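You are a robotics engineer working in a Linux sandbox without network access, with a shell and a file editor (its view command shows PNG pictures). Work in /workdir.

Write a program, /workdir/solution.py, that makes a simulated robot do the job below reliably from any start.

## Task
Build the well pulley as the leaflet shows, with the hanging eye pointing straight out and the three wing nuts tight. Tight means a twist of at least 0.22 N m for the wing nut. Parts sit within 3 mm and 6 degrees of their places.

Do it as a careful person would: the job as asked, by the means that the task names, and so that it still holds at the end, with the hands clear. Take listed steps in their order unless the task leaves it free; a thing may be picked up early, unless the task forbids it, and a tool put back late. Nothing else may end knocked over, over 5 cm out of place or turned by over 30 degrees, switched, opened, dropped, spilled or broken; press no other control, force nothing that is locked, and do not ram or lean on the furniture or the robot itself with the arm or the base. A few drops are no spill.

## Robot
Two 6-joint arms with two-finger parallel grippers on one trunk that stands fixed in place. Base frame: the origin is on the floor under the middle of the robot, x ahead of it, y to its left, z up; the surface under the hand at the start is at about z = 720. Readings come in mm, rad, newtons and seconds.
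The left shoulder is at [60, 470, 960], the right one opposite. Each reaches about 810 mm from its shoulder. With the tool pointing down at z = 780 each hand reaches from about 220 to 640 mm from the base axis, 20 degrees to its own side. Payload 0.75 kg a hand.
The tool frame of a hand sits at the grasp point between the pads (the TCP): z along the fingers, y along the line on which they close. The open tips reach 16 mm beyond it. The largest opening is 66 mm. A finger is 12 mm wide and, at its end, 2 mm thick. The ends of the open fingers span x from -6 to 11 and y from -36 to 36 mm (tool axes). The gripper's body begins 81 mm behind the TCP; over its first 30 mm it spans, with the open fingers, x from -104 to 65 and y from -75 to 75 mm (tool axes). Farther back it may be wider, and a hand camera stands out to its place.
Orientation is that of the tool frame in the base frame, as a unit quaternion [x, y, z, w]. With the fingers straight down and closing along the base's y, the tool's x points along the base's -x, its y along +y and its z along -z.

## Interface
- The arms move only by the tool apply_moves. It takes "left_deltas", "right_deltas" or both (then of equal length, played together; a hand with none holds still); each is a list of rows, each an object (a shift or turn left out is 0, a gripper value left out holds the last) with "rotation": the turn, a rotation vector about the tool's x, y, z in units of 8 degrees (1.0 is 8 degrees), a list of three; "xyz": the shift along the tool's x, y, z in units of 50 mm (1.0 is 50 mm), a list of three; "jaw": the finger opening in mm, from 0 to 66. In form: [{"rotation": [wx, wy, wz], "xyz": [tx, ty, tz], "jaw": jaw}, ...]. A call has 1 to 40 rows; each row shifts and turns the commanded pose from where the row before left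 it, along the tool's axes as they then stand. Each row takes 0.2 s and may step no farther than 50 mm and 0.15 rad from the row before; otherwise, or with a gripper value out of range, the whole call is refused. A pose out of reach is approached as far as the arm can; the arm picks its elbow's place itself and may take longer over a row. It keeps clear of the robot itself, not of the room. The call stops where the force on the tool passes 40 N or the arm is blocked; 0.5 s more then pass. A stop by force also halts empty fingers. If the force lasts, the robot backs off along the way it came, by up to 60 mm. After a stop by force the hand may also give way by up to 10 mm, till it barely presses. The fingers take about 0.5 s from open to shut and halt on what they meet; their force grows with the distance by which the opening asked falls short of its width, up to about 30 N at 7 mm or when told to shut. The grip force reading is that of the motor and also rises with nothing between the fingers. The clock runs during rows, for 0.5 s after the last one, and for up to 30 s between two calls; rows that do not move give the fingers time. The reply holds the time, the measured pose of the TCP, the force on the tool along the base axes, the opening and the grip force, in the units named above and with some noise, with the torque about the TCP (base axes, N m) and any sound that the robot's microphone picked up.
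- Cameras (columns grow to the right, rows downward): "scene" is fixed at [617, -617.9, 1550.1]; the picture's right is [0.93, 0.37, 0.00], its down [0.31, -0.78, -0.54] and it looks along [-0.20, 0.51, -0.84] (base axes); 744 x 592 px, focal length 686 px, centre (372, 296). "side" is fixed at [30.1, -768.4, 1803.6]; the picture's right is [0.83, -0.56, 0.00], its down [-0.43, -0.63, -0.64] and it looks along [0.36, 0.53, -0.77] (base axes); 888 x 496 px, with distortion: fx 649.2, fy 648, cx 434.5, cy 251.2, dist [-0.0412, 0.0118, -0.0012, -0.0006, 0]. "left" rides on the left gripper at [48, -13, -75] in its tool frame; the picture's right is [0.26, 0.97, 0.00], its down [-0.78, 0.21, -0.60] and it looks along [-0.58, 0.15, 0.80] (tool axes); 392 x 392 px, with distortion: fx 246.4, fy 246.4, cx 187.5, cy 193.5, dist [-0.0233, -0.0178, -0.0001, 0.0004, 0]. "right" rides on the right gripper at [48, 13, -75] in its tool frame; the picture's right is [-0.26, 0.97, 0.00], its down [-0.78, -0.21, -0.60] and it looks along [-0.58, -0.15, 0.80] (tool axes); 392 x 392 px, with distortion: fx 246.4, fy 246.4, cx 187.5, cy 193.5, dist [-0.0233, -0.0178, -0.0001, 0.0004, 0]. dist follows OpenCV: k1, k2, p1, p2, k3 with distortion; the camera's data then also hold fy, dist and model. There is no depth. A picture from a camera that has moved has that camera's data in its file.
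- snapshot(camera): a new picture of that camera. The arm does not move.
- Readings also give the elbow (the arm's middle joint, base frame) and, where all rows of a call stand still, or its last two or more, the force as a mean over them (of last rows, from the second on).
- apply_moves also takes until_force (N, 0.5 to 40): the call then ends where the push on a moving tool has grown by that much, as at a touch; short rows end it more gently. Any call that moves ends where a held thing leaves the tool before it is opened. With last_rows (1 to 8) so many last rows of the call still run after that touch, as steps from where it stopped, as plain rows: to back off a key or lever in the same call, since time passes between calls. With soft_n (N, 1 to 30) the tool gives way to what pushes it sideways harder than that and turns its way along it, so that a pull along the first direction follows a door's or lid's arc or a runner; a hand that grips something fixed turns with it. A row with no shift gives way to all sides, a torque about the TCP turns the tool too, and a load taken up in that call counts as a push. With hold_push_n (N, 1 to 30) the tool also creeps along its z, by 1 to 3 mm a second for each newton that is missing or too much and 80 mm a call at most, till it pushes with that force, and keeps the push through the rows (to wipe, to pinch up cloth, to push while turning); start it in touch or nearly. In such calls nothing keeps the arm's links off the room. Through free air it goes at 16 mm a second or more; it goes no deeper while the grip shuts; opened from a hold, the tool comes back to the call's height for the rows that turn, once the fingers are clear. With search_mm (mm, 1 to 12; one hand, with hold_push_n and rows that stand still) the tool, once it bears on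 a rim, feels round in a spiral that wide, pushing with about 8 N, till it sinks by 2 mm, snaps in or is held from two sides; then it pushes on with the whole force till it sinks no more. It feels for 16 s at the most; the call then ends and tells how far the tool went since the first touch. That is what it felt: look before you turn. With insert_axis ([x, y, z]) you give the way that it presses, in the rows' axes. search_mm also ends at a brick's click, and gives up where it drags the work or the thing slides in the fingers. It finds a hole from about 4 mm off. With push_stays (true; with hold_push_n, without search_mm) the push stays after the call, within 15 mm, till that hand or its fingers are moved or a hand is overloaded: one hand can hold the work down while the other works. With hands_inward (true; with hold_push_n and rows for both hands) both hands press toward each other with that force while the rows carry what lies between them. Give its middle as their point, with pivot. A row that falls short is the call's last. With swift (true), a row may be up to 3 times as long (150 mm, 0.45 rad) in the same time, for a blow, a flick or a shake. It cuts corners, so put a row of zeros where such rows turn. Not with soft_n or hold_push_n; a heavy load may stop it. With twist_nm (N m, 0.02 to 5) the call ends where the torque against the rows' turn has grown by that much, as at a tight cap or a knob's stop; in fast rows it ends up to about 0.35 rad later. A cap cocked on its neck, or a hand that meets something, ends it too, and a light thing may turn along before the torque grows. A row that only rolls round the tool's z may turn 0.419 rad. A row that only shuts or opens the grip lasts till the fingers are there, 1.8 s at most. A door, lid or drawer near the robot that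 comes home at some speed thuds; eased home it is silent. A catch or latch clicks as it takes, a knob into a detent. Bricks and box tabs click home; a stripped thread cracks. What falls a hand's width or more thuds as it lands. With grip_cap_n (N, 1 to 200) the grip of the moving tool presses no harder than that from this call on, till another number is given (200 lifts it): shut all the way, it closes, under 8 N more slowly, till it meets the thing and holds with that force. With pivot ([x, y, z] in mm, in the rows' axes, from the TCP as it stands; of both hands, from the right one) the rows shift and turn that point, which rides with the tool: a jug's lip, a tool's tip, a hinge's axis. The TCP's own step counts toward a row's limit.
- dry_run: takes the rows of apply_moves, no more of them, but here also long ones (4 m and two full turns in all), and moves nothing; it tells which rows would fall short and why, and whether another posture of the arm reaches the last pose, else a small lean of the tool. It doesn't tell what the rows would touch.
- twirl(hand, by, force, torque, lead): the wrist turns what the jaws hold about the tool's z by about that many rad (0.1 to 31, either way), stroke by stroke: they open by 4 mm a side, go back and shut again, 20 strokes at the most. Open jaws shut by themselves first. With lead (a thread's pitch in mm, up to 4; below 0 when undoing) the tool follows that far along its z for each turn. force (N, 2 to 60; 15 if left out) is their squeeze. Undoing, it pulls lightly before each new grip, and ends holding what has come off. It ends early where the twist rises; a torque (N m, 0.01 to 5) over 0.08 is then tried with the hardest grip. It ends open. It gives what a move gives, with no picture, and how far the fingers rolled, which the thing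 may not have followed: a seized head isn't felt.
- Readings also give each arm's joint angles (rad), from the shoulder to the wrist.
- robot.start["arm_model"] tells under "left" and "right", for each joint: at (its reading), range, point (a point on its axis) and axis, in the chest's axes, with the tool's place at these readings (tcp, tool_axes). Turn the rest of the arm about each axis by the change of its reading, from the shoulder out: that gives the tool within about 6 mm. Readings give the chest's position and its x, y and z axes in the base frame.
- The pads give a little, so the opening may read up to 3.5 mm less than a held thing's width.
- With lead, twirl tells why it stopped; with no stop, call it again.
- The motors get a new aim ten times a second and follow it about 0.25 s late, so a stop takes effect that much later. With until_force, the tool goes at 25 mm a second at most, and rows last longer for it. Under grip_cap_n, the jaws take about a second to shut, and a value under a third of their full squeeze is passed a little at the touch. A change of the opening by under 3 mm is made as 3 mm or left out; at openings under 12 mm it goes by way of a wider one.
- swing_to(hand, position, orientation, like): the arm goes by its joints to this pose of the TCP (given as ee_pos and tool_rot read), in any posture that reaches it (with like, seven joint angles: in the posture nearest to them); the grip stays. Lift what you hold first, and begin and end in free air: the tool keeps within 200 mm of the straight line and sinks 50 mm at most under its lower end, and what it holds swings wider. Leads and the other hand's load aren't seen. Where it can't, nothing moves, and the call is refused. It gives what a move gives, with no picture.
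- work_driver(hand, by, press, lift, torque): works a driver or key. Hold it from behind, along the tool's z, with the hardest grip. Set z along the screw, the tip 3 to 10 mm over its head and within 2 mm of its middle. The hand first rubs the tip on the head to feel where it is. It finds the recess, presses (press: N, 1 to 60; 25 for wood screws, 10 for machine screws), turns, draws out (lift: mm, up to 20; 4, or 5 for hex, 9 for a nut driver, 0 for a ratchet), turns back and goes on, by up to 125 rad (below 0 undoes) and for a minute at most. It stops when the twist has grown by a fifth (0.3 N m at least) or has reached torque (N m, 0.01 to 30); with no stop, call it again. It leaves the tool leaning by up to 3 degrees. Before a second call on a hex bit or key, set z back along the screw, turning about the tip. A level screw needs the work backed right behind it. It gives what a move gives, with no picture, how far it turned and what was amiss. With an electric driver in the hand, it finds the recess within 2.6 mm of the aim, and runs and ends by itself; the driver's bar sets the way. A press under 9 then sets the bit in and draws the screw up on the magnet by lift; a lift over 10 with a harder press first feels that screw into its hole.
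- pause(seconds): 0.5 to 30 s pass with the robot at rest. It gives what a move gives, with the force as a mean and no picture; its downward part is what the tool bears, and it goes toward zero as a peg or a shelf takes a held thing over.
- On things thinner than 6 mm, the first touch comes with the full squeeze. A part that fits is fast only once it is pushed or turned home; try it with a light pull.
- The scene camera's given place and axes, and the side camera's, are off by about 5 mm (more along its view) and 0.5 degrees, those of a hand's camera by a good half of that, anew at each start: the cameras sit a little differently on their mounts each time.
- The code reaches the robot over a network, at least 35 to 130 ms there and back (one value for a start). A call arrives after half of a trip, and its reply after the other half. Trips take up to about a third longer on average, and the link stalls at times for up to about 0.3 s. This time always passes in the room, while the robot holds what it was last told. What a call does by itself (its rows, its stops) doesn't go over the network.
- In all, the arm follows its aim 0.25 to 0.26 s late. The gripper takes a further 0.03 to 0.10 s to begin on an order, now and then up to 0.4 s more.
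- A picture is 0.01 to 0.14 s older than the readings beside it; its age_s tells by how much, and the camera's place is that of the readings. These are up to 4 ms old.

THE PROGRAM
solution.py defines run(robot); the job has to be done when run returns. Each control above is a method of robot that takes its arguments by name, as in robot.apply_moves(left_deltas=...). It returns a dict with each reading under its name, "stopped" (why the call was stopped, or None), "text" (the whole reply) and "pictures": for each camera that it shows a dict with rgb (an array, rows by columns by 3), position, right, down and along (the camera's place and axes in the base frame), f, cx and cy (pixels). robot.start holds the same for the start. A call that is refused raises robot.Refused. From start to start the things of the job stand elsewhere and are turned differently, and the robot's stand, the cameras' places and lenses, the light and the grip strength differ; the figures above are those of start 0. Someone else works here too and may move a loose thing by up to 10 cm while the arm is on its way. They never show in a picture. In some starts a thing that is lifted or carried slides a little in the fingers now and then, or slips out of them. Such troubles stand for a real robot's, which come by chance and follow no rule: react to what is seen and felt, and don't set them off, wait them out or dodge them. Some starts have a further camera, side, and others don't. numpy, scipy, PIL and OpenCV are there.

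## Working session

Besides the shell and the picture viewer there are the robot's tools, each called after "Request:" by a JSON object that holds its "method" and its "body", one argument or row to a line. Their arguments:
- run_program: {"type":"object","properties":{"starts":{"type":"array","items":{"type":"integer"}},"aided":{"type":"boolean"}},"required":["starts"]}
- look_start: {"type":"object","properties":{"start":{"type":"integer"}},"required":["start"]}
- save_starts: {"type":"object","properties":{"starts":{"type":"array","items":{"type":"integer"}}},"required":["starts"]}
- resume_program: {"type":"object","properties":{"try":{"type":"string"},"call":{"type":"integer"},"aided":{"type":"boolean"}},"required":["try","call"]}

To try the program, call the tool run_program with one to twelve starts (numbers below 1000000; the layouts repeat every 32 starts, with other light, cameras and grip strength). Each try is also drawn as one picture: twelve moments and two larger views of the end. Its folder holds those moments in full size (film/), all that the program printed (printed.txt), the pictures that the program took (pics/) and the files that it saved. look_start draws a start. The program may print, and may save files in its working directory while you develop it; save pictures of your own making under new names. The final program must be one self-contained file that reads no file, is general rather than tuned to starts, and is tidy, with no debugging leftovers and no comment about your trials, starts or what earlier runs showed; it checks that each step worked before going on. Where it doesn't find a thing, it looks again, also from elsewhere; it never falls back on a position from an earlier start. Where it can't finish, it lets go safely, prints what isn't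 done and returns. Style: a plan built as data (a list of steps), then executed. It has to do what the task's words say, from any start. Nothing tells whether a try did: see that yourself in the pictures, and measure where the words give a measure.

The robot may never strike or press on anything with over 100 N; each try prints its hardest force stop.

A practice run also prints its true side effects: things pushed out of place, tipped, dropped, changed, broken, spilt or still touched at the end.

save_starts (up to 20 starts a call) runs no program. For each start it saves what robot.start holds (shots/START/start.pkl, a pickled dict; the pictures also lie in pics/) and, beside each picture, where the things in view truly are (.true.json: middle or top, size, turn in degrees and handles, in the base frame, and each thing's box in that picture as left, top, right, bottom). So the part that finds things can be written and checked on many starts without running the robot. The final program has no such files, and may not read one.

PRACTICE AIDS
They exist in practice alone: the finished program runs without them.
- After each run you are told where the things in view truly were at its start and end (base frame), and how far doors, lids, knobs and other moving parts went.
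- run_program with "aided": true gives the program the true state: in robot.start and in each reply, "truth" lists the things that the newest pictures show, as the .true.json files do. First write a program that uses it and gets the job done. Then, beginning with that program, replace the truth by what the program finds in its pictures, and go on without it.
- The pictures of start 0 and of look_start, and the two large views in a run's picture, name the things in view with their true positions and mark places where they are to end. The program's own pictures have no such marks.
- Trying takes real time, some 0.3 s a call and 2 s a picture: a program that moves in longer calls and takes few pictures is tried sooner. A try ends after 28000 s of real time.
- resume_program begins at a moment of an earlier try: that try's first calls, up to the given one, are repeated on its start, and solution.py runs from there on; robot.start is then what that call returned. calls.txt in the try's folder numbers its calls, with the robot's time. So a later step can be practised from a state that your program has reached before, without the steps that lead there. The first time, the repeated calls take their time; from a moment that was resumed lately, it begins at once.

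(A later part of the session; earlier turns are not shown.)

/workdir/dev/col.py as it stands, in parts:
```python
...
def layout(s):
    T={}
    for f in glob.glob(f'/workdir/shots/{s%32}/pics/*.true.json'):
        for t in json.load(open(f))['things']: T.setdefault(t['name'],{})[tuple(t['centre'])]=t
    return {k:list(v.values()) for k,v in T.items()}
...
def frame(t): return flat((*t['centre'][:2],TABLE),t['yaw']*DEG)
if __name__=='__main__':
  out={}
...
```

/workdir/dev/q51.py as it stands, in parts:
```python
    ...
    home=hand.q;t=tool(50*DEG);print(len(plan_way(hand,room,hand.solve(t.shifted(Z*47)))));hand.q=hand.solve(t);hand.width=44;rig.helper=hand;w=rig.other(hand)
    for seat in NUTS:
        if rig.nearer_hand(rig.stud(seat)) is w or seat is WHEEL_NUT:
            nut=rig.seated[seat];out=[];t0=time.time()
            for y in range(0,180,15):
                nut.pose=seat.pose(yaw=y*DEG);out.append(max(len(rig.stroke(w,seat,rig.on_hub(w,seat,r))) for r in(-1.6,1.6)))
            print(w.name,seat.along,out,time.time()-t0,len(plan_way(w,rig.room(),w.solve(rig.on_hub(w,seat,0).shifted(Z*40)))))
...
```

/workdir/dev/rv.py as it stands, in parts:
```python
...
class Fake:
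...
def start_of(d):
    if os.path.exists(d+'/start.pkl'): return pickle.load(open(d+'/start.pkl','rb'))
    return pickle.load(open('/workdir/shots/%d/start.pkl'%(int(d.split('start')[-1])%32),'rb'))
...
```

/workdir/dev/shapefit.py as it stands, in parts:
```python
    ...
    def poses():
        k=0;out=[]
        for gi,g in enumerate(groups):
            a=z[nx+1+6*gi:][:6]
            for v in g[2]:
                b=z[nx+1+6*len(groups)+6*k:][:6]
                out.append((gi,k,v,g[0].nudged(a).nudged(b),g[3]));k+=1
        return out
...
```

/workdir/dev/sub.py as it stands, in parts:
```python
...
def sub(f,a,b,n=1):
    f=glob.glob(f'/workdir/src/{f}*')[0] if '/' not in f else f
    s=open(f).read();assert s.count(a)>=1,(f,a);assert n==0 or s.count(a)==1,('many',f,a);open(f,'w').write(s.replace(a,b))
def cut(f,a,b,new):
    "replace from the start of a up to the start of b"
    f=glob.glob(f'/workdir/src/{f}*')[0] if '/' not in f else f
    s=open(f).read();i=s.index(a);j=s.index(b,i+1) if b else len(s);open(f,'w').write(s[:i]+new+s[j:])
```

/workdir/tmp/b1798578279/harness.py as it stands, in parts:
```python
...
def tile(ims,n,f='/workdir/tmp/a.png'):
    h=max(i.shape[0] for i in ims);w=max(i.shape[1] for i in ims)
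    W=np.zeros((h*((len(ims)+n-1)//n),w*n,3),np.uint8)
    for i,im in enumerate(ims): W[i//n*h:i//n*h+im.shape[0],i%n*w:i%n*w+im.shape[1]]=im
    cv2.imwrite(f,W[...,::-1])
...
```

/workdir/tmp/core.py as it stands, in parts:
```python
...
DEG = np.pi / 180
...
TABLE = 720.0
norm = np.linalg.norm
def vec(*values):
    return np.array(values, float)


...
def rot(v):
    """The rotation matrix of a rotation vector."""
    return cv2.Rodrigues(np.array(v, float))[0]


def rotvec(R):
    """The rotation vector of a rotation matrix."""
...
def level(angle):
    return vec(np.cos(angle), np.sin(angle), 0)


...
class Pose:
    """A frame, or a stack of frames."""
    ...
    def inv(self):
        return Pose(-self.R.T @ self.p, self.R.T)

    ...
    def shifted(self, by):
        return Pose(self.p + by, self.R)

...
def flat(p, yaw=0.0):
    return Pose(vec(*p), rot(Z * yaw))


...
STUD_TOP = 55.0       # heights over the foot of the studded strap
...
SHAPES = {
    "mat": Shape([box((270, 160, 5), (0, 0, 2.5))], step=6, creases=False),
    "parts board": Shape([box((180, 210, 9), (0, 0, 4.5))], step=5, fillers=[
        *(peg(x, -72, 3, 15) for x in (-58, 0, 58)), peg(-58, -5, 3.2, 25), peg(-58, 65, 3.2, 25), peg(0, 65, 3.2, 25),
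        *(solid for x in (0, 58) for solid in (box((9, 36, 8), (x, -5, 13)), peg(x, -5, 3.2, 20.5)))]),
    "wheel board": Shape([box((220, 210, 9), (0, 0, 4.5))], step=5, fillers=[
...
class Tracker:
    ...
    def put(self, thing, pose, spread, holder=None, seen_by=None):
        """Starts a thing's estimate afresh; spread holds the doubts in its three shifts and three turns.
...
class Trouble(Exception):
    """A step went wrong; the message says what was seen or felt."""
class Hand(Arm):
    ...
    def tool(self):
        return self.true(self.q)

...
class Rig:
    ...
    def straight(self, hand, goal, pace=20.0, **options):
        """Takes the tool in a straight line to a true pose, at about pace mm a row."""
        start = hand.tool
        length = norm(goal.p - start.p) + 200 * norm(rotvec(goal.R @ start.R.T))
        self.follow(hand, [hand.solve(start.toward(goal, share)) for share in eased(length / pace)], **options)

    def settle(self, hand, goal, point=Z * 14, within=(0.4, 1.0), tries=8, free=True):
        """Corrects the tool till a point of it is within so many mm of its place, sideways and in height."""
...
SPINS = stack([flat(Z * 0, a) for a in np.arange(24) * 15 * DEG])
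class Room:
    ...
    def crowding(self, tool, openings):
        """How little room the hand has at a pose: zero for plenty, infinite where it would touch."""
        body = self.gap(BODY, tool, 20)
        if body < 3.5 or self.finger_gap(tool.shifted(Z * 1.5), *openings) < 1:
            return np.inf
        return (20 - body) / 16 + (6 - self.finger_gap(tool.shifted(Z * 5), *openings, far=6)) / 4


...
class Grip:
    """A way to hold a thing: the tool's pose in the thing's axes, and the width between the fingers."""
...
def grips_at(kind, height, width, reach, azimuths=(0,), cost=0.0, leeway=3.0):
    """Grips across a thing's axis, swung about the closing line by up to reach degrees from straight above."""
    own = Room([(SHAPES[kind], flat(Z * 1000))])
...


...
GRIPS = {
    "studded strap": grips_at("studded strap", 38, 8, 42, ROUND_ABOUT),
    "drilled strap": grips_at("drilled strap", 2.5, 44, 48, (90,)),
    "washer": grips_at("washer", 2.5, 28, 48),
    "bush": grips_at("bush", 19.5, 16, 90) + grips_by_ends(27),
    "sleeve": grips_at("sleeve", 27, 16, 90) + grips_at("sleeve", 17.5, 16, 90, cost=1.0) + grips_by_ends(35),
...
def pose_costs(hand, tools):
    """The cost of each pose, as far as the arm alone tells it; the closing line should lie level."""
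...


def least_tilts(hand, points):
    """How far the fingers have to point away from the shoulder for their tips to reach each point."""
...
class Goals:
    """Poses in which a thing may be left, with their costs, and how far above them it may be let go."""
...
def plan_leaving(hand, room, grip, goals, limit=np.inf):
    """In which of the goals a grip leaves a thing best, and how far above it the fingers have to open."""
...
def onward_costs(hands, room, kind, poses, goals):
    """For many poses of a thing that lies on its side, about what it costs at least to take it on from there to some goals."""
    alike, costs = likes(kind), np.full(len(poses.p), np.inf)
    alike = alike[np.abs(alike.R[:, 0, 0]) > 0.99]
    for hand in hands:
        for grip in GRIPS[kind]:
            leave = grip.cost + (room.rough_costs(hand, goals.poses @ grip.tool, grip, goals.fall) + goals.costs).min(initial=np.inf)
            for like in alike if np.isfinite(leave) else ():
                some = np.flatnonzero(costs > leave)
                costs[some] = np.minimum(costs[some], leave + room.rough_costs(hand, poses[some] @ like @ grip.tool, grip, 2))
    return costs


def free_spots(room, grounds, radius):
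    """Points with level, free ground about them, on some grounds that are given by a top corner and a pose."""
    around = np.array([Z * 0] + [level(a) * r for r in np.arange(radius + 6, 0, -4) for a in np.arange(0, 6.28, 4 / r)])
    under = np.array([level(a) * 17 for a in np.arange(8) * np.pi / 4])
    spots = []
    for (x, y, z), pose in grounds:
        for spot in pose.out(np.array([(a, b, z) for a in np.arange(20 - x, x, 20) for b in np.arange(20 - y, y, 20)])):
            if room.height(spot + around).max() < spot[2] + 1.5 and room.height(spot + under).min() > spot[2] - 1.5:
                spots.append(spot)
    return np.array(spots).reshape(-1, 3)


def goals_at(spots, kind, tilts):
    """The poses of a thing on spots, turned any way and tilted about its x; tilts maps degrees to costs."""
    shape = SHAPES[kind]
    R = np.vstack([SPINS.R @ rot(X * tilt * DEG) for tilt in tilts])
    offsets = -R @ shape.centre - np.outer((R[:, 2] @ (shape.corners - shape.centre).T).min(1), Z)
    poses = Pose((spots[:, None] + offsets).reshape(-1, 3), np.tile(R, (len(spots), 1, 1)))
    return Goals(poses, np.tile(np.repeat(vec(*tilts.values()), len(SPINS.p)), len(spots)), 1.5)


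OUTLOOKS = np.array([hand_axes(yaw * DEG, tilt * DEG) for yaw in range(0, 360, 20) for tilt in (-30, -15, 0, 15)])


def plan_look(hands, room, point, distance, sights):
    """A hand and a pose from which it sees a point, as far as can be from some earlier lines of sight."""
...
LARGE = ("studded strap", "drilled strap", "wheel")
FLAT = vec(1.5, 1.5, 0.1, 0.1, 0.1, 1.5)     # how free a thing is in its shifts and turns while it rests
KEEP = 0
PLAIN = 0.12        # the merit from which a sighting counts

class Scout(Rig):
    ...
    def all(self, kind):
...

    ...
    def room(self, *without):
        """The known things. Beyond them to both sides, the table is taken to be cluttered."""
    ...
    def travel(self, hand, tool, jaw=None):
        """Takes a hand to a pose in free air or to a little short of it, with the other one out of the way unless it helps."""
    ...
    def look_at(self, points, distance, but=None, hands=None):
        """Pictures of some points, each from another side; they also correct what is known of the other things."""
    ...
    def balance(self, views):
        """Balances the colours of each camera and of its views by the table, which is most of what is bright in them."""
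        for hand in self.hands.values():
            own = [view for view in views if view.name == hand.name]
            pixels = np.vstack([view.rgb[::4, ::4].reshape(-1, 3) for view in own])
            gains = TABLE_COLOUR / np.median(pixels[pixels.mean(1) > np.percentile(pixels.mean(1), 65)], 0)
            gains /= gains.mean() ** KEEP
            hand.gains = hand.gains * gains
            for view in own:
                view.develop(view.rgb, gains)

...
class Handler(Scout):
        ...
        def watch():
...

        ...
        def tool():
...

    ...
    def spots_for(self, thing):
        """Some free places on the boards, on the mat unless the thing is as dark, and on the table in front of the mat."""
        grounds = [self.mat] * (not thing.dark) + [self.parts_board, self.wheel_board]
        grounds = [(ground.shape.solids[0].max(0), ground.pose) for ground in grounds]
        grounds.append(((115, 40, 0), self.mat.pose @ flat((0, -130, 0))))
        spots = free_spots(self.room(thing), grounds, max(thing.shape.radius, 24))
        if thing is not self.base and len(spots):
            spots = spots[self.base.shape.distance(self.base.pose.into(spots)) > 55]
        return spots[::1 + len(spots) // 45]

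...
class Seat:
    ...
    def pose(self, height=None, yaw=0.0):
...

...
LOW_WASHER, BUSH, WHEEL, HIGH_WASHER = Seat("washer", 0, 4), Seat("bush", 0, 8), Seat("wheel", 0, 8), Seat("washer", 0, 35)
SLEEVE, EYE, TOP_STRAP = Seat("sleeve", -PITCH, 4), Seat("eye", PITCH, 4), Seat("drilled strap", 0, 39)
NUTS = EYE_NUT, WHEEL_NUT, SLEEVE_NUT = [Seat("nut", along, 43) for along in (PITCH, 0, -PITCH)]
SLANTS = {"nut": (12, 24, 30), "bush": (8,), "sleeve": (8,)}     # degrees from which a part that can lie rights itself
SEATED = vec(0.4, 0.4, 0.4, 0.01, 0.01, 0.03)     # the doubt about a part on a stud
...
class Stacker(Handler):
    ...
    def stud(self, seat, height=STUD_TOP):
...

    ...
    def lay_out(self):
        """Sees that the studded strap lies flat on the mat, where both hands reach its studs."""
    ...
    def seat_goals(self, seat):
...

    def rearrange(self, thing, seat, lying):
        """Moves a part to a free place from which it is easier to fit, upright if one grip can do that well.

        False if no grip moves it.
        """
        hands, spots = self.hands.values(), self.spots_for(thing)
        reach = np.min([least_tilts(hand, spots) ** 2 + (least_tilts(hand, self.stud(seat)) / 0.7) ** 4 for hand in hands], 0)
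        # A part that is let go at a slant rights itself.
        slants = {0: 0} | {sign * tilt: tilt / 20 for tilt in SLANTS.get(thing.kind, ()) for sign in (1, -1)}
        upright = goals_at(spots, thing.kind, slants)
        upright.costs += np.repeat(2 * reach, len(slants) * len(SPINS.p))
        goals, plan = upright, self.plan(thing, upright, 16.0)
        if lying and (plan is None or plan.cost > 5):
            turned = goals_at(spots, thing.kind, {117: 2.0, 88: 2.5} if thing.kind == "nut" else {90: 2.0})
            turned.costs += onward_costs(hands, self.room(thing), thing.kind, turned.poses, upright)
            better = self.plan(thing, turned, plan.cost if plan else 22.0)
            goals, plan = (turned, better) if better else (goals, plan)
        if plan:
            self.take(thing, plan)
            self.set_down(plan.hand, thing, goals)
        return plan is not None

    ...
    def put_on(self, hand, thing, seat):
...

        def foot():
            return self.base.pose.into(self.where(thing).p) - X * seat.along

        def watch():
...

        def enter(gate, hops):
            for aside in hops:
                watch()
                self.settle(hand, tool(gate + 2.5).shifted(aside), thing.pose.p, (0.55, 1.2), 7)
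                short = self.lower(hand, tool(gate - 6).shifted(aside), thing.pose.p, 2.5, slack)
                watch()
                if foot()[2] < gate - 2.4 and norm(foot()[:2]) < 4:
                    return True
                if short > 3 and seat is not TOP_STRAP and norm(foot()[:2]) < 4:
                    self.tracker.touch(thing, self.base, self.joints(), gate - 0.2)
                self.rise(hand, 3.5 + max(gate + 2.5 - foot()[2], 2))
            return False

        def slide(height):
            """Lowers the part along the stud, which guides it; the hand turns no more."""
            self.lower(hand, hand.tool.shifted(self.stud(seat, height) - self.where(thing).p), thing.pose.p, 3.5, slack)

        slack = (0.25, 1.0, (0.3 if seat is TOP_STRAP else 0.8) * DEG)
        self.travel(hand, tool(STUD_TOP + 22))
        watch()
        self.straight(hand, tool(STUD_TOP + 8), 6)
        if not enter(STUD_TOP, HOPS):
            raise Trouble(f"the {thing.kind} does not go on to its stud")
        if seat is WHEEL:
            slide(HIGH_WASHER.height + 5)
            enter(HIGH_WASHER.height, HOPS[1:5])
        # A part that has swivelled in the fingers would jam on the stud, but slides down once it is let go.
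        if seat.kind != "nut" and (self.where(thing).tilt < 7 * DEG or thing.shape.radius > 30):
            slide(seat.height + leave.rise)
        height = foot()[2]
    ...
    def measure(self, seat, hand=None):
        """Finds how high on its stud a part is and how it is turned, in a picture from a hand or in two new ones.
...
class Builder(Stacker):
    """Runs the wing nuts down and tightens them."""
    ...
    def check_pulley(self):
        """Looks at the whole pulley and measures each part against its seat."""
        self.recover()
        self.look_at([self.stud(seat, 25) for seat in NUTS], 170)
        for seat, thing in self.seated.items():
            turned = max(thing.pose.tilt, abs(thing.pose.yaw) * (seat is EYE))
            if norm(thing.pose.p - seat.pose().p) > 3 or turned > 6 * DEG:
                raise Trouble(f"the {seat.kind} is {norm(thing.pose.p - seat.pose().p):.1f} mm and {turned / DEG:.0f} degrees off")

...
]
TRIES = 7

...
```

```bash
cd /workdir/dev; pkill -f q53; cat q27.py; cat q2.py | head -50; python3 - <<'E'
from col import *
T=layout(4)
for k,v in T.items(): print(k,v[:3])
E
```

```text
from rv import *
rig,S,L=rig_full(24,106,202,seats=STACK)
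nut=min(rig.all('nut'),key=lambda t:norm(t.pose.p-vec(425,-442,726)))
print(nut.pose.p,nut.pose.tilt/DEG)
seat=NUTS[2]
t0=time.time()
p=rig.plan(nut,rig.seat_goals(seat),16.);print(p and (p.cost,p.grip.width),time.time()-t0)
class Stop(Exception): pass
def take(thing,plan,*a): print('take',plan.cost,plan.grip.width,plan.rise,between((thing.pose@plan.like@plan.grip.tool).axis,-Z)/DEG);raise Stop
rig.take=take
try: print(rig.rearrange(nut,seat,True))
except Stop: pass
print(time.time()-t0)
def reach_for(hand,thing,tool,*a): print('reach',hand.name,tool().p,between(tool().axis,-Z)/DEG,a);hand.q=hand.solve(tool())
rig.reach_for=reach_for
rig.lower=lambda *a:print('lower')
rig.straight=lambda hand,goal,*a,**k:print('straight',goal.p-hand.tool.p)
rig.rise=lambda *a:None
rig.drag_clear(nut);print(nut.pose.p,rig.parts_board.pose.p,rig.parts_board.pose.yaw/DEG)
from rv import *
np.set_printoptions(precision=2)
rig=rig_at(21,3,146);nut=[t for t in rig.all('nut') if t.pose.tilt>1][0];room=rig.room(nut);spots=rig.spots_for(nut);print(len(spots))
for rel in (12,24,30,36):
  up=goals_at(spots,'nut',{rel:0,-rel:0});ly=goals_at(spots,'nut',{117:0});t0=time.time()
  best=np.full(len(ly.costs),np.inf);info={}
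  for hand in rig.hands.values():
    for gi,grip in enumerate(GRIPS['nut']):
        lc=room.rough_costs(hand,up.poses@grip.tool,grip,1.5);leave=lc.min()
        if np.isfinite(leave):
            for like in SPINS[0],SPINS[12]:
                c=leave+grip.cost+room.rough_costs(hand,ly.poses@like@grip.tool,grip,2)
                for i in np.flatnonzero(c<best): info[i]=(hand.name,between((ly.poses[i]@like@grip.tool).axis,-Z)/DEG,between((up.poses[lc.argmin()]@grip.tool).axis,-Z)/DEG,leave)
                best=np.minimum(best,c)
  print(rel,'%.1fs'%(time.time()-t0),np.isfinite(best).sum(),len(best))
  for i in np.argsort(best)[:40:5]:
    if np.isfinite(best[i]):
        p=plan_transfer(rig.hands.values(),room,'nut',ly.poses[i],up,16)
        print('  ',ly.poses.p[i],round(ly.poses[i].yaw/DEG),'%.2f'%best[i],info[i][0],np.round(info[i][1:],1),p and '%.2f'%p.cost)
studded strap [{'name': 'studded strap', 'centre': [554.0, -31.0, 753.0], 'size': [180.0, 44.0, 55.0], 'yaw': -90.0, 'tilt': 0, 'foot_top_z': [725.0, 780.0], 'box': [76, 174, 189, 232]}]
nylon washer [{'name': 'nylon washer', 'centre': [510.0, -290.0, 739.0], 'size': [28.0, 28.0, 4.0], 'yaw': -90.0, 'tilt': 0, 'foot_top_z': [737.0, 741.0]}, {'name': 'nylon washer', 'centre': [510.0, -348.0, 739.0], 'size': [28.0, 28.0, 4.0], 'yaw': -90.0, 'tilt': 0, 'foot_top_z': [737.0, 741.0]}]
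brass bush [{'name': 'brass bush', 'centre': [399.0, -178.0, 728.0], 'size': [16.0, 16.0, 27.0], 'yaw': 25.0, 'tilt': 90, 'foot_top_z': [718.0, 738.0], 'box': [19, 55, 49, 74]}]
pulley wheel [{'name': 'pulley wheel', 'centre': [531.0, 213.0, 742.0], 'size': [112.0, 112.0, 26.0], 'yaw': -90.0, 'tilt': 0, 'foot_top_z': [729.0, 755.0], 'box': [242, 201, 313, 256]}]
spacer sleeve [{'name': 'spacer sleeve', 'centre': [595.0, -250.0, 747.0], 'size': [16.0, 16.0, 35.0], 'yaw': -110.0, 'tilt': 0, 'foot_top_z': [729.0, 764.0]}]
hanging eye [{'name': 'hanging eye', 'centre': [580.0, -319.0, 745.0], 'size': [78.0, 48.0, 35.0], 'yaw': -90.0, 'tilt': 5, 'foot_top_z': [724.0, 766.0]}]
drilled strap [{'name': 'drilled strap', 'centre': [531.0, 328.0, 739.0], 'size': [180.0, 44.0, 4.0], 'yaw': 0.0, 'tilt': 0, 'foot_top_z': [737.0, 741.0], 'box': [319, 200, 380, 262]}]
wing nut [{'name': 'wing nut', 'centre': [454.0, -219.0, 735.0], 'size': [40.0, 16.0, 20.0], 'yaw': -163.0, 'tilt': 117, 'foot_top_z': [723.0, 747.0], 'box': [-12, 84, 15, 118]}, {'name': 'wing nut', 'centre': [443.0, -290.0, 739.0], 'size': [40.0, 16.0, 20.0], 'yaw': -90.0, 'tilt': 0, 'foot_top_z': [729.0, 749.0]}, {'name': 'wing nut', 'centre': [443.0, -348.0, 739.0], 'size': [40.0, 16.0, 20.0], 'yaw': -90.0, 'tilt': 0, 'foot_top_z': [729.0, 749.0]}]
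small parts board [{'name': 'small parts board', 'centre': [515.0, -290.0, 732.0], 'size': [180.0, 210.0, 25.0], 'yaw': -90.0, 'tilt': 0, 'foot_top_z': [720.0, 745.0], 'box': [-28, 53, 25, 133]}]
rubber work mat [{'name': 'rubber work mat', 'centre': [554.0, -31.0, 722.0], 'size': [270.0, 160.0, 5.0], 'yaw': -90.0, 'tilt': 0, 'foot_top_z': [720.0, 725.0], 'box': [46, 124, 229, 247]}]
blue t-shirt [{'name': 'blue t-shirt', 'centre': [564.0, -656.0, 765.0], 'corners': [[644.0, -561.0, 725.0], [518.0, -538.0, 730.0], [476.0, -741.0, 788.0], [659.0, -759.0, 735.0]], 'top_z': 861.0, 'own_corners': [[663.0, -700.0, 722.0], [630.0, -681.0, 721.0], [660.0, -616.0, 750.0], [661.0, -631.0, 724.0]], 'lies_open': 0.12, 'neck': [505.0, -634.0, 798.0]}]
wheel board [{'name': 'wheel board', 'centre': [531.0, 258.0, 729.0], 'size': [220.0, 210.0, 19.0], 'yaw': -90.0, 'tilt': 0, 'foot_top_z': [720.0, 739.0], 'box': [217, 158, 391, 270]}]
leaflet [{'name': 'leaflet', 'centre': [750.0, -10.0, 853.0], 'size': [420.0, 193.0, 265.0], 'yaw': -90.0, 'tilt': 0, 'foot_top_z': [720.0, 985.0], 'box': [-29, 223, 238, 409]}]
```

```bash
cd /workdir/dev; python3 - <<'E'
from sub import *
sub('p7','KEEP = 0\n','')
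sub('p7','            gains /= gains.mean() ** KEEP\n','')
E
cat ../src/p*.py > ../tmp/core.py
cat > q54.py <<'E'
# offline: plans for the large parts in each layout
from col import *
def scenario(s,seed=0,cls=None):
    T=layout(s);rig=(cls or Builder)(Fake(start_of('/workdir/runs/x_start%d'%s)));rng=np.random.default_rng(seed+100*s)
    for h in rig.hands.values(): h.errors[:16]=rng.normal(size=16)*h.SPREAD[:16]*.8*(seed>0)
    for name,(k,dz) in KIND.items():
        if k in('mat','parts board','wheel board','studded strap','drilled strap','wheel','leaflet') and name in T:
            t=T[name][0];p=vec(*t['centre']);p[2]=t['foot_top_z'][0] if t['tilt']==0 else p[2]-dz
            if k=='leaflet': p=p-rot(Z*t['yaw']*DEG)@Y*96.5
            yaw=t['yaw']*DEG
            if k=='studded strap' and yaw>0: yaw-=np.pi
            rig.tracker.put(rig.all(k)[0],flat(p,yaw),(1,1,.1,.001,.001,.01))
    return rig,T
def lay(rig):
    class Stop(Exception): pass
    rig.locate=lambda t:None;rig.take=lambda *a:None;got=[]
    def set_down(hand,thing,goals,*a): raise Stop
    def plan(thing,goals,limit=12.):
        p=Builder.plan(rig,thing,goals,limit)
        if p:
            grip=Grip((thing.pose.inv()@(thing.pose@p.like)@p.grip.tool),p.grip.width)
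            got.append(goals.poses[plan_leaving(p.hand,rig.room(thing),grip,goals).index])
        return p
    rig.set_down=set_down;rig.plan=plan
    try: rig.lay_out()
    except Stop: rig.base.pose=got[-1]
    del rig.locate,rig.take,rig.set_down,rig.plan
    return bool(got)
def swing_of(grip): return np.arctan2(grip.tool.R[2,0],np.hypot(*grip.tool.R[:2,0]))/DEG*-1
def tell(rig,t,seat,limit=16.):
    p=rig.plan(t,rig.seat_goals(seat),limit)
    return 'None' if not p else '%s c%.1f sw%+.0f'%(p.hand.name[0],p.cost,swing_of(p.grip))
def seat_it(rig,t,seat): rig.tracker.put(t,seat.pose(),SEATED,rig.base);rig.seated[seat]=t
if __name__=='__main__':
  print([round(swing_of(g)) for g in GRIPS['drilled strap']])
  for s in (map(int,sys.argv[1:]) if sys.argv[1:] else range(32)):
    out=[]
    for seed in (0,1,2):
        rig,T=scenario(s,seed)
        if any(t.pose is None for t in rig.tracker.things[:7]): print(s,'missing',[t.kind for t in rig.tracker.things[:7] if t.pose is None]);break
        moved=lay(rig)
        if not seed: out.append('%2d mat %s base %s y%.0f %s L%.0f R%.0f'%(s,rig.mat.pose.p[:2].astype(int),rig.base.pose.p[:2].astype(int),rig.base.pose.yaw/DEG,'moved' if moved else 'stays',*[least_tilts(h,rig.stud(WHEEL))/DEG for h in rig.hands.values()]))
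        seat_it(rig,rig.all('washer')[0],LOW_WASHER);seat_it(rig,rig.all('bush')[0],BUSH)
        w=tell(rig,rig.all('wheel')[0],WHEEL)
        for t,seat in ((rig.all('wheel')[0],WHEEL),(rig.all('washer')[1],HIGH_WASHER),(rig.all('sleeve')[0],SLEEVE),(rig.all('eye')[0],EYE)): seat_it(rig,t,seat)
        out.append('W %s S %s'%(w,tell(rig,rig.all('drilled strap')[0],TOP_STRAP)))
    print(' | '.join(out),flush=True)
E
timeout 550 python3 q54.py
```

```text
[-48, -42, -36, -30, -24, -18, -12, -6, 0, 6, 12, 18, 24, 30, 36, 42, 48]
 0 mat [557 -28] base [499 -37] y-89 moved L23 R10 | W l c0.9 sw+24 S l c2.8 sw-42 | W l c0.9 sw+24 S l c2.9 sw-42 | W l c0.9 sw+24 S l c3.1 sw-42
 1 mat [439 -83] base [397 -83] y-88 moved L17 R0 | W l c0.6 sw+24 S l c0.9 sw-24 | W l c0.6 sw+24 S l c0.9 sw-24 | W l c0.6 sw+24 S l c0.9 sw-24
 2 mat [565 -25] base [507 -33] y-90 moved L23 R12 | W l c0.9 sw+24 S l c1.7 sw-36 | W l c0.9 sw+30 S l c1.6 sw-36 | W l c0.9 sw+30 S l c1.7 sw-36
 3 mat [422 -42] base [422 -42] y-90 stays L12 R0 | W l c0.3 sw+18 S l c0.6 sw-18 | W l c0.3 sw+18 S l c0.6 sw-18 | W l c0.3 sw+18 S l c0.6 sw-18
 4 mat [554 -31] base [496 -39] y-90 moved L22 R9 | W l c0.9 sw+24 S l c2.9 sw-42 | W l c0.9 sw+24 S l c2.9 sw-42 | W l c0.9 sw+24 S l c2.7 sw-42
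5 missing ['leaflet']

 6 mat [441 -82] base [383 -74] y-90 moved L14 R0 | W l c0.3 sw+18 S l c0.7 sw-18 | W l c0.4 sw+18 S l c0.7 sw-18 | W l c0.3 sw+18 S l c0.7 sw-18
7 missing ['leaflet']

 8 mat [515  25] base [457  33] y-90 moved L4 R16 | W l c0.1 sw+6 S l c0.2 sw+6 | W l c0.1 sw+6 S l c0.2 sw+6 | W l c0.1 sw+6 S l c0.2 sw+6
 9 mat [515  25] base [457  33] y-90 moved L4 R15 | W l c0.1 sw+6 S l c0.2 sw+6 | W l c0.1 sw+6 S l c0.2 sw+6 | W l c0.1 sw+6 S l c0.2 sw+6
10 mat [465 -75] base [407 -91] y-90 moved L20 R0 | W l c0.7 sw+24 S l c1.1 sw-24 | W l c0.7 sw+24 S l c1.1 sw-24 | W l c0.7 sw+24 S l c1.1 sw-24
11 mat [451 -48] base [393 -81] y-89 moved L16 R0 | W l c0.5 sw+18 S l c0.8 sw-24 | W l c0.5 sw+18 S l c0.8 sw-24 | W l c0.5 sw+18 S l c0.8 sw-24
12 mat [515  75] base [457  35] y-90 moved L4 R16 | W l c0.1 sw+6 S l c0.1 sw+6 | W l c0.1 sw+6 S l c0.1 sw+6 | W l c0.1 sw+6 S l c0.2 sw+6
13 missing ['wheel board', 'leaflet']

14 mat [446 -88] base [388 -78] y-91 moved L15 R0 | W l c0.5 sw+18 S l c0.8 sw-18 | W l c0.4 sw+18 S l c0.8 sw-18 | W l c0.4 sw+18 S l c0.8 sw-18
15 mat [465  75] base [407  27] y-90 moved L0 R8 | W l c0.0 sw-0 S l c0.0 sw-0 | W l c0.0 sw-0 S l c0.0 sw-0 | W l c0.0 sw-0 S l c0.0 sw-0
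16 mat [465 -75] base [407 -91] y-90 moved L20 R0 | W l c0.7 sw+24 S l c1.1 sw-24 | W l c0.7 sw+24 S l c1.1 sw-24 | W l c0.7 sw+24 S l c1.1 sw-24
17 mat [547 -39] base [488 -38] y-83 moved L21 R8 | W l c0.8 sw+24 S l c1.4 sw-30 | W l c0.8 sw+24 S l c1.2 sw-24 | W l c0.8 sw+24 S l c1.2 sw-24
18 mat [524 -37] base [466 -42] y-85 moved L18 R4 | W l c0.6 sw+24 S l c1.0 sw-24 | W l c0.6 sw+24 S l c1.0 sw-24 | W l c0.6 sw+24 S l c1.0 sw-24
19 mat [435 -85] base [376 -70] y-89 moved L12 R0 | W l c0.3 sw+18 S l c0.6 sw-18 | W l c0.3 sw+18 S l c0.6 sw-18 | W l c0.3 sw+18 S l c0.6 sw-18
20 mat [465  25] base [407 -23] y-90 moved L7 R0 | W l c0.1 sw+12 S l c0.4 sw-12 | W l c0.1 sw+12 S l c0.4 sw-12 | W l c0.1 sw+12 S l c0.4 sw-12
21 mat [465 -25] base [407 -57] y-90 moved L13 R0 | W l c0.3 sw+18 S l c0.7 sw-18 | W l c0.4 sw+18 S l c0.7 sw-18 | W l c0.4 sw+18 S l c0.7 sw-18
22 missing ['leaflet']

23 mat [565 -25] base [507 -33] y-90 moved L23 R12 | W l c0.9 sw+24 S l c7.7 sw-42 | W l c0.9 sw+24 S l c8.0 sw-42 | W l c1.0 sw+30 S l c7.1 sw-42
24 mat [515 -25] base [457 -33] y-90 moved L15 R4 | W l c0.5 sw+18 S l c0.8 sw-24 | W l c0.5 sw+18 S l c0.9 sw-24 | W l c0.5 sw+18 S l c0.9 sw-24
25 mat [565  25] base [507 -23] y-90 moved L21 R14 | W l c0.8 sw+24 S l c1.4 sw-30 | W l c0.8 sw+24 S l c1.4 sw-30 | W l c0.8 sw+24 S l c1.6 sw-36
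26 mat [454   2] base [396 -38] y-90 moved L8 R0 | W l c0.1 sw+12 S l c0.4 sw-12 | W l c0.1 sw+12 S l c0.5 sw-12 | W l c0.1 sw+12 S l c0.4 sw-12
27 mat [515 -25] base [457 -33] y-90 moved L15 R4 | W l c0.5 sw+18 S l c0.8 sw-24 | W l c0.5 sw+18 S l c0.9 sw-24 | W l c0.5 sw+18 S l c0.8 sw-24
28 mat [493  12] base [439 -40] y-85 moved L14 R1 | W l c0.4 sw+18 S l c0.8 sw-18 | W l c0.4 sw+18 S l c0.7 sw-18 | W l c0.4 sw+18 S l c0.8 sw-18
29 mat [465 -75] base [407 -91] y-90 moved L20 R0 | W l c0.7 sw+24 S l c1.1 sw-24 | W l c0.7 sw+24 S l c1.1 sw-24 | W l c0.7 sw+24 S l c1.1 sw-24
30 mat [465 -75] base [407 -91] y-90 moved L20 R0 | W l c0.7 sw+24 S l c1.1 sw-24 | W l c0.7 sw+24 S l c1.1 sw-24 | W l c0.7 sw+24 S l c1.1 sw-24
31 mat [446 -89] base [386 -70] y-85 moved L13 R0 | W l c0.3 sw+18 S l c0.6 sw-18 | W l c0.3 sw+18 S l c0.6 sw-18 | W l c0.3 sw+18 S l c0.6 sw-18
```

```bash
cd /workdir/runs; for d in 02[4-9]_* 03[01]_*; do s=${d##*start}; m=$((s%32)); if [ -f $d/log.txt ]; then awk -v d="$d m$m" '/Done: put the eye/{f=1;next} /Done: put the drilled/{if(f)print d, plan, "lowered",n, tr; f=0} f&&/ plan /{plan=plan" "$5" "$7" t"$10} f&&/lowered/{n++} f&&/TROUBLE/{tr=tr" T"}' $d/log.txt; fi; done | sort -k4 -n -r | head -70; grep -n "dark" ../src/p3_vision.py ../src/p6_finding.py
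```

```text
024_start96 m0  left 3.08 t42 lowered 2 
026_start96 m0  left 3.05 t42 lowered 6 
025_start96 m0  left 2.90 t42 lowered 8 
026_start103 m7  left 2.86 t42 lowered 2 
031_start194 m2  left 2.56 t42 lowered 2 
027_start153 m25  left 1.71 t36 lowered 6 
026_start142 m14  left 1.68 t36 lowered 8 
031_start190 m30  left 1.24 t30 lowered 2 
028_start176 m16  left 1.19 t24 lowered 2 
031_start189 m29  left 1.08 t24 lowered 2 
027_start138 m10  left 1.07 t24 lowered 2 
028_start168 m8  left 1.02 t24 lowered 2 
030_start187 m27  left 0.99 t24 lowered 8 
030_start184 m24  left 0.98 t24 lowered 2 
028_start178 m18  left 0.96 t24 lowered 2 
024_start101 m5  left 0.95 t24 lowered 5 
031_start193 m1  left 0.89 t24 left 0.92 t24 lowered 15  T
028_start171 m11  left 0.88 t24 lowered 3 
027_start133 m5  left 0.88 t24 lowered 2 
028_start182 m22  left 0.87 t24 lowered 2 
028_start173 m13  left 0.83 t18 lowered 13 
026_start121 m25  left 0.83 t18 lowered 8 
026_start106 m10  left 0.82 t24 lowered 2 
024_start97 m1  left 0.74 t18 lowered 13 
024_start121 m25  left 0.73 t18 lowered 2 
024_start106 m10  left 0.73 t18 lowered 2 
031_start198 m6  left 0.72 t18 lowered 2 
025_start121 m25  left 0.72 t18 lowered 9 
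025_start106 m10  left 0.72 t18 lowered 8  T
024_start124 m28  left 0.69 t18 lowered 2 
031_start191 m31  left 0.65 t18 lowered 8 
025_start124 m28  left 0.65 t18 lowered 7 
028_start179 m19  left 0.59 t18 lowered 2 
031_start186 m26  left 0.41 t12 lowered 2 
026_start140 m12  left 0.29 t6 lowered 4 
031_start201 m9  left 0.22 t6 lowered 2 
024_start105 m9  left 0.13 t6 lowered 2 
028_start175 m15  left 0.04 t6 lowered 6 
026_start151 m23  None  t None  t left 12.82 t48 lowered 2 
../src/p3_vision.py:60:        """Has faint steps of lightness count as edges wherever all is dark, as on the mat."""
../src/p3_vision.py:62:        dark = (1 - cv2.dilate(bright, np.ones((5, 5)))) * ramp(cv2.blur(bright, (41, 41)), 0.45, 0.25)
../src/p3_vision.py:63:        self.gain, self._ridges = (1 + dark[..., None] * vec(1.4, -0.5, -0.5)).astype(np.float32), None
../src/p3_vision.py:193:        self.dark = kind in ("sleeve", "eye")
../src/p3_vision.py:350:        dark = cv2.morphologyEx((view.colour[..., 0] < 1.05).astype(np.uint8), cv2.MORPH_OPEN, np.ones((3, 3)))
../src/p3_vision.py:351:        covered |= cv2.dilate(covered, np.ones((11, 11))) & dark
../src/p3_vision.py:373:                    found.append((view.lit() if thing.dark and thing.holder is None else view, thing, edges, twists - camera))
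```

```bash
cd /workdir/runs; for d in 032_*; do echo "== $d"; grep -v "^Done" $d/printed.txt | sort | uniq -c | sort -rn| head; done; cat 032_start340/printed.txt; sed -n 185,215p ../src/p3_vision.py
```

```text
== 032_start320
      1 The nut has taken a twist of 1.20 N m.
      1 The nut has taken a twist of 1.17 N m.
      1 The nut has taken a twist of 0.41 N m.
== 032_start323
      1 The nut has taken a twist of 1.31 N m.
      1 The nut has taken a twist of 1.16 N m.
      1 The nut has taken a twist of 0.40 N m.
      1   the nut is 3.1 mm and 0 degrees off
      1   the nut is 3.0 mm and 0 degrees off
== 032_start324
      6   no grip takes the drilled strap to its stud
      1 Not done: put the drilled strap on the studs; bring the drilled strap right down; point the eye straight out; run a wing nut down over the eye; run a wing nut down over the wheel; run a wing nut down over the sleeve; see that the eye still points straight out; tighten the nut over the eye; tighten the nut over the sleeve; tighten the nut over the wheel; check the pulley.
      1   the hand cannot bring the wheel to its stud as it holds it
      1   the drilled strap does not go on to its stud
== 032_start327
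      2   no grip takes the nut to its stud
      1 The nut has taken a twist of 1.46 N m.
      1 The nut has taken a twist of 1.21 N m.
      1 The nut has taken a twist of 0.41 N m.
      1   the fingers met something on their way to the nut
== 032_start337
      2 The nut has taken a twist of 1.17 N m.
      1 The nut has taken a twist of 0.40 N m.
== 032_start340
      2   no grip takes the nut to its stud
      1 The nut has taken a twist of 1.44 N m.
      1 The nut has taken a twist of 1.18 N m.
      1 The nut has taken a twist of 0.41 N m.
      1   the left hand did not get there: stopped in row 2 (left hand): the force on the tool passed its limit at 40 N (the readings are from after the stop); the commanded pose is now the measured one
== 032_start341
      7   the nut is 3.3 mm and 0 degrees off
      1 The nut has taken a twist of 1.21 N m.
      1 The nut has taken a twist of 1.15 N m.
      1 The nut has taken a twist of 0.42 N m.
      1 Not done: check the pulley.
      1   the left hand did not get there: stopped in row 3 (left hand): the held thing left the tool; the commanded pose is now the measured one
== 032_start348
      7   the wheel board is not to be seen
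      1 Not done: find the kit; lay the studded strap on the mat; put a washer on the middle stud; put the bush on the middle stud; put the wheel on the bush; put the second washer on the middle stud; put the sleeve on one end stud; put the eye on the other end stud; put the drilled strap on the studs; bring the drilled strap right down; point the eye straight out; run a wing nut down over the eye; run a wing nut down over the wheel; run a wing nut down over the sleeve; see that the eye still points straight out; tighten the nut over the eye; tighten the nut over the sleeve; tighten the nut over the wheel; check the pulley.
Done: find the kit.
Done: lay the studded strap on the mat.
Done: put a washer on the middle stud.
Done: put the bush on the middle stud.
Done: put the wheel on the bush.
Done: put the second washer on the middle stud.
Done: put the sleeve on one end stud.
Done: put the eye on the other end stud.
Done: put the drilled strap on the studs.
Done: bring the drilled strap right down.
Done: point the eye straight out.
  no grip takes the nut to its stud
Done: run a wing nut down over the eye.
Done: run a wing nut down over the wheel.
  no grip takes the nut to its stud
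  the left hand did not get there: stopped in row 2 (left hand): the force on the tool passed its limit at 40 N (the readings are from after the stop); the commanded pose is now the measured one
Done: run a wing nut down over the sleeve.
Done: see that the eye still points straight out.
The nut has taken a twist of 1.18 N m.
Done: tighten the nut over the eye.
The nut has taken a twist of 1.44 N m.
Done: tighten the nut over the sleeve.
The nut has taken a twist of 0.41 N m.
Done: tighten the nut over the wheel.
Done: check the pulley.
        self.kind, self.shape, self.slot = kind, SHAPES[kind], slot
        self.pose = None
        self.holder = None
        self.origin = None     # the pose from which it was last taken
        self.lost_at = None    # where it was last known to be, while it is missing
        self.tries = 0
        self.support = 0.0     # the share of its outline that the last pictures bore out
        self.shown = 0.0       # the length of that outline in pixels
        self.dark = kind in ("sleeve", "eye")
        self.least_support = 0.2 if kind == "nut" else 0.3     # a bright nut has faint edges


@dataclass
class Misfit:
    """How far the edges of a thing lie off in a picture; columns @ states is how that changes with the filter's state."""
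    thing: Thing
    edges: Edges
    offsets: np.ndarray
    clarity: np.ndarray
    weights: np.ndarray
    columns: np.ndarray
    states: np.ndarray


def twist_about_origin(centre):
    """Turns a shift and a turn about a centre into the same motion about the origin."""
    return np.block([[np.eye(3), skew(centre)], [np.zeros((3, 3)), np.eye(3)]])


class Tracker:
    """An iterated Kalman filter over the errors of the arms and the poses of the things."""
```

```bash
cd /workdir/dev; python3 - <<'E'
from sub import *
sub('p5','''    "drilled strap": grips_at("drilled strap", 2.5, 44, 48, (90,)),
''','''    # With the camera low, the drilled strap would hide the studs.
    "drilled strap": [grip for grip in grips_at("drilled strap", 2.5, 44, 48, (90,)) if grip.tool.R[2, 0] > -0.35],
''')
cut('p5','def free_spots','    spots = []','''def free_spots(room, grounds, radius, span):
    """Points with level, free ground within a radius, also of the points up to a span to their left and right.

    The grounds are given by a top corner and a pose.
    """
    def swept(points):
        return np.vstack([np.array(points) + Y * y for y in np.linspace(-span, span, 1 + span // 10)])

    around = swept([Z * 0] + [level(a) * r for r in np.arange(radius + 6, 0, -4) for a in np.arange(0, 6.28, 4 / r)])
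    under = swept([level(a) * 17 for a in np.arange(8) * np.pi / 4])
''')
cut('p5','def goals_at','OUTLOOKS =','''def goals_at(spots, kind, tilts):
    """The poses of a thing on spots, turned and then tilted about its x; tilts maps degrees to costs.

    The drilled strap lies from left to right, and drops a little, since the fingertips reach below it.
    """
    shape, (spins, fall) = SHAPES[kind], (SPINS[6::12], 6.0) if kind == "drilled strap" else (SPINS, 1.5)
    R = np.vstack([spins.R @ rot(X * tilt * DEG) for tilt in tilts])
    offsets = -R @ shape.centre - np.outer((R[:, 2] @ (shape.corners - shape.centre).T).min(1), Z)
    poses = Pose((spots[:, None] + offsets).reshape(-1, 3), np.tile(R, (len(spots), 1, 1)))
    return Goals(poses, np.tile(np.repeat(vec(*tilts.values()), len(spins.p)), len(spots)), fall)


''')
sub('p5','"""For many poses of a thing that lies on its side, about what it costs at least to take it on from there to some goals."""',
 '"""For many poses of a thing, about what it costs at least to take it on from there to some goals."""')
sub('p8','''        spots = free_spots(self.room(thing), grounds, max(thing.shape.radius, 24))
''','''        radius, span = (26, 70) if thing.kind == "drilled strap" else (max(thing.shape.radius, 24), 0)
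        spots = free_spots(self.room(thing), grounds, radius, span)
''')
cut('p9a','        reach = np.min([least_tilts(hand, spots)','        goals, plan = upright','''        # A part that is let go at a slant rights itself.
        slants = {0: 0} | {sign * tilt: tilt / 20 for tilt in SLANTS.get(thing.kind, ()) for sign in (1, -1)}
        upright = goals_at(spots, thing.kind, slants)
        if thing.kind in LARGE:
            upright.costs += onward_costs(hands, self.room(thing), thing.kind, upright.poses, self.seat_goals(seat))
        else:
            upright.costs += 2 * np.min([least_tilts(hand, upright.poses.p) ** 2 + (least_tilts(hand, self.stud(seat)) / 0.7) ** 4
                                         for hand in hands], 0)
''')
sub('p9a','''                watch()
                self.settle(hand, tool(gate + 2.5).shifted(aside), thing.pose.p, (0.55, 1.2), 7)
''','''                watch()
                self.settle(hand, within_means(tool(gate + 2.5)).shifted(aside), thing.pose.p, (0.55, 1.2), 7)
''')
sub('p9a','''        def foot():
''','''        def within_means(goal):
            """Refuses a pose to which a part that has swivelled in the fingers would drive the hand."""
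            if norm(rotvec(goal.R @ planned.R.T)) > 6 * DEG and np.isinf(
                    pose_costs(hand, goal[None])[0] + self.room().crowding(goal, [hand.width])):
                raise Trouble(f"the {thing.kind} has swivelled too far in the fingers")
            return goal

        def foot():
''')
sub('p9a','''        slack = (0.25, 1.0, (0.3 if seat is TOP_STRAP else 0.8) * DEG)
        self.travel(hand, tool(STUD_TOP + 22))
        watch()
        self.straight(hand, tool(STUD_TOP + 8), 6)
''','''        planned, slack = tool(STUD_TOP + 22), (0.25, 1.0, (0.3 if seat is TOP_STRAP else 0.8) * DEG)
        self.travel(hand, planned)
        watch()
        self.straight(hand, within_means(tool(STUD_TOP + 8)), 6)
''')
sub('p9b','''        self.look_at([self.stud(seat, 25) for seat in NUTS], 170)
''','''        for seat in NUTS:
            self.seated[seat].pose = seat.pose(yaw=self.seated[seat].pose.yaw)
            if not self.measure(seat):
                raise Trouble("a nut is not seen on its stud")
''')
sub('p9c','TRIES = 7','TRIES = 9')
E
cat ../src/p*.py > ../tmp/core.py
cat > q55.py <<'E'
# offline: relay of the drilled strap
from q54 import *
for s in map(int,sys.argv[1:]):
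  for seed in (0,1):
    rig,T=scenario(s,seed)
    if rig.leaflet.pose is None: rig.tracker.put(rig.leaflet,flat((655,-10,TABLE),-90*DEG),(1,1,.1,.001,.001,.01))
    lay(rig)
    for t,seat in ((rig.all('washer')[0],LOW_WASHER),(rig.all('bush')[0],BUSH),(rig.all('wheel')[0],WHEEL),(rig.all('washer')[1],HIGH_WASHER),(rig.all('sleeve')[0],SLEEVE),(rig.all('eye')[0],EYE)): seat_it(rig,t,seat)
    st=rig.all('drilled strap')[0];t0=time.time()
    print(s,'base',rig.base.pose.p,'direct',tell(rig,st,TOP_STRAP),'spots',len(rig.spots_for(st)),end=' ')
    P=[]
    def take(thing,plan,*a): P.append(plan)
    def set_down(hand,thing,goals,*a):
        p=P[-1];grip=Grip(p.like@p.grip.tool,p.grip.width);r=plan_leaving(hand,rig.room(thing),grip,goals);thing.pose=goals.poses[r.index]
        print('relay',hand.name,'c%.1f sw%.0f rise %.1f to'%(p.cost,swing_of(p.grip),r.rise),thing.pose.p,'y%.0f'%(thing.pose.yaw/DEG),end=' ')
    rig.take=take;rig.set_down=set_down
    if rig.rearrange(st,TOP_STRAP,False): print('then',tell(rig,st,TOP_STRAP),end=' ')
    print('%.1fs'%(time.time()-t0),flush=True)
E
timeout 550 python3 q55.py 0 2 4 7 23 25 17 1 10 8 19
```

```text
0 base [499.1 -37.  725. ] direct l c2.8 sw-42 spots 18 relay left c0.7 sw-0 rise 4.5 to [406.1  24.4 720. ] y-90 then r c1.7 sw+12 0.4s
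0 base [499.1 -37.  725. ] direct l c2.9 sw-42 spots 18 relay left c0.7 sw-0 rise 4.5 to [406.1  24.4 720. ] y-90 then r c1.6 sw+12 0.4s
2 base [507. -33. 725.] direct l c1.7 sw-36 spots 11 relay left c0.8 sw6 rise 4.5 to [415.  10. 720.] y-90 then r c3.7 sw-12 0.3s
2 base [507. -33. 725.] direct l c1.6 sw-36 spots 11 relay left c0.8 sw6 rise 4.5 to [415.  10. 720.] y-90 then r c3.4 sw-12 0.3s
4 base [496. -39. 725.] direct l c2.9 sw-42 spots 18 relay left c0.6 sw-0 rise 4.5 to [404.  44. 720.] y-90 then r c2.1 sw-12 0.4s
4 base [496. -39. 725.] direct l c2.9 sw-42 spots 18 relay left c0.6 sw-0 rise 4.5 to [404.  24. 720.] y-90 then r c1.6 sw+12 0.4s
7 base [473.4 -44.1 725. ] direct l c1.2 sw-24 spots 17 relay left c0.4 sw-0 rise 4.5 to [379.8  -0.3 720. ] y-90 then r c1.4 sw+6 0.3s
7 base [473.4 -44.1 725. ] direct l c1.2 sw-24 spots 17 relay left c0.4 sw-0 rise 4.5 to [379.8  -0.3 720. ] y-90 then r c1.5 sw+6 0.3s
23 base [507. -33. 725.] direct l c7.7 sw-42 spots 13 relay left c0.8 sw-0 rise 4.5 to [415.  30. 720.] y-90 then r c3.1 sw-12 0.3s
23 base [507. -33. 725.] direct l c8.0 sw-42 spots 13 relay left c0.8 sw-0 rise 4.5 to [415.  30. 720.] y-90 then r c3.1 sw-12 0.3s
25 base [507. -23. 725.] direct l c1.4 sw-30 spots 13 relay left c1.0 sw-0 rise 4.5 to [415.  40. 720.] y-90 then None 0.3s
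25 base [507. -23. 725.] direct l c1.4 sw-30 spots 13 relay left c1.0 sw-0 rise 4.5 to [415.  40. 720.] y-90 then None 0.3s
17 base [488.5 -38.1 725. ] direct l c1.4 sw-30 spots 11 relay left c0.6 sw-0 rise 4.5 to [389.   17.2 720. ] y-90 then r c1.5 sw+12 0.5s
17 base [488.5 -38.1 725. ] direct l c1.2 sw-24 spots 11 relay left c0.6 sw-0 rise 4.5 to [389.   17.2 720. ] y-90 then r c1.5 sw+12 0.3s
1 base [397.2 -83.8 725. ] direct l c0.9 sw-24 spots 13 relay left c0.2 sw-0 rise 4.5 to [300.8  -2.8 720. ] y-90 then r c0.9 sw-0 0.5s
1 base [397.2 -83.8 725. ] direct l c0.9 sw-24 spots 13 relay left c0.2 sw-0 rise 4.5 to [300.8  -2.8 720. ] y-90 then r c0.9 sw-0 0.4s
10 base [407. -91. 725.] direct l c1.1 sw-24 spots 14 relay left c0.2 sw-0 rise 4.5 to [315.  -0. 720.] y-90 then r c0.9 sw-0 0.5s
10 base [407. -91. 725.] direct l c1.1 sw-24 spots 14 relay left c0.2 sw-0 rise 4.5 to [315.  -0. 720.] y-90 then r c0.9 sw-0 0.5s
8 base [457.  33. 725.] direct l c0.2 sw+6 spots 18 relay left c0.4 sw-0 rise 4.5 to [365. 100. 720.] y-90 then l c1.2 sw+6 0.6s
8 base [457.  33. 725.] direct l c0.2 sw+6 spots 18 relay left c0.4 sw-0 rise 4.5 to [365. 100. 720.] y-90 then l c1.2 sw+6 0.5s
19 base [376.7 -70.  725. ] direct l c0.6 sw-18 spots 19 relay left c0.6 sw-0 rise 4.5 to [283.4   7.4 720. ] y-90 then r c1.3 sw-0 0.9s
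19 base [376.7 -70.  725. ] direct l c0.6 sw-18 spots 19 relay left c0.6 sw-0 rise 4.5 to [283.4   7.4 720. ] y-90 then r c1.3 sw-0 0.9s
```

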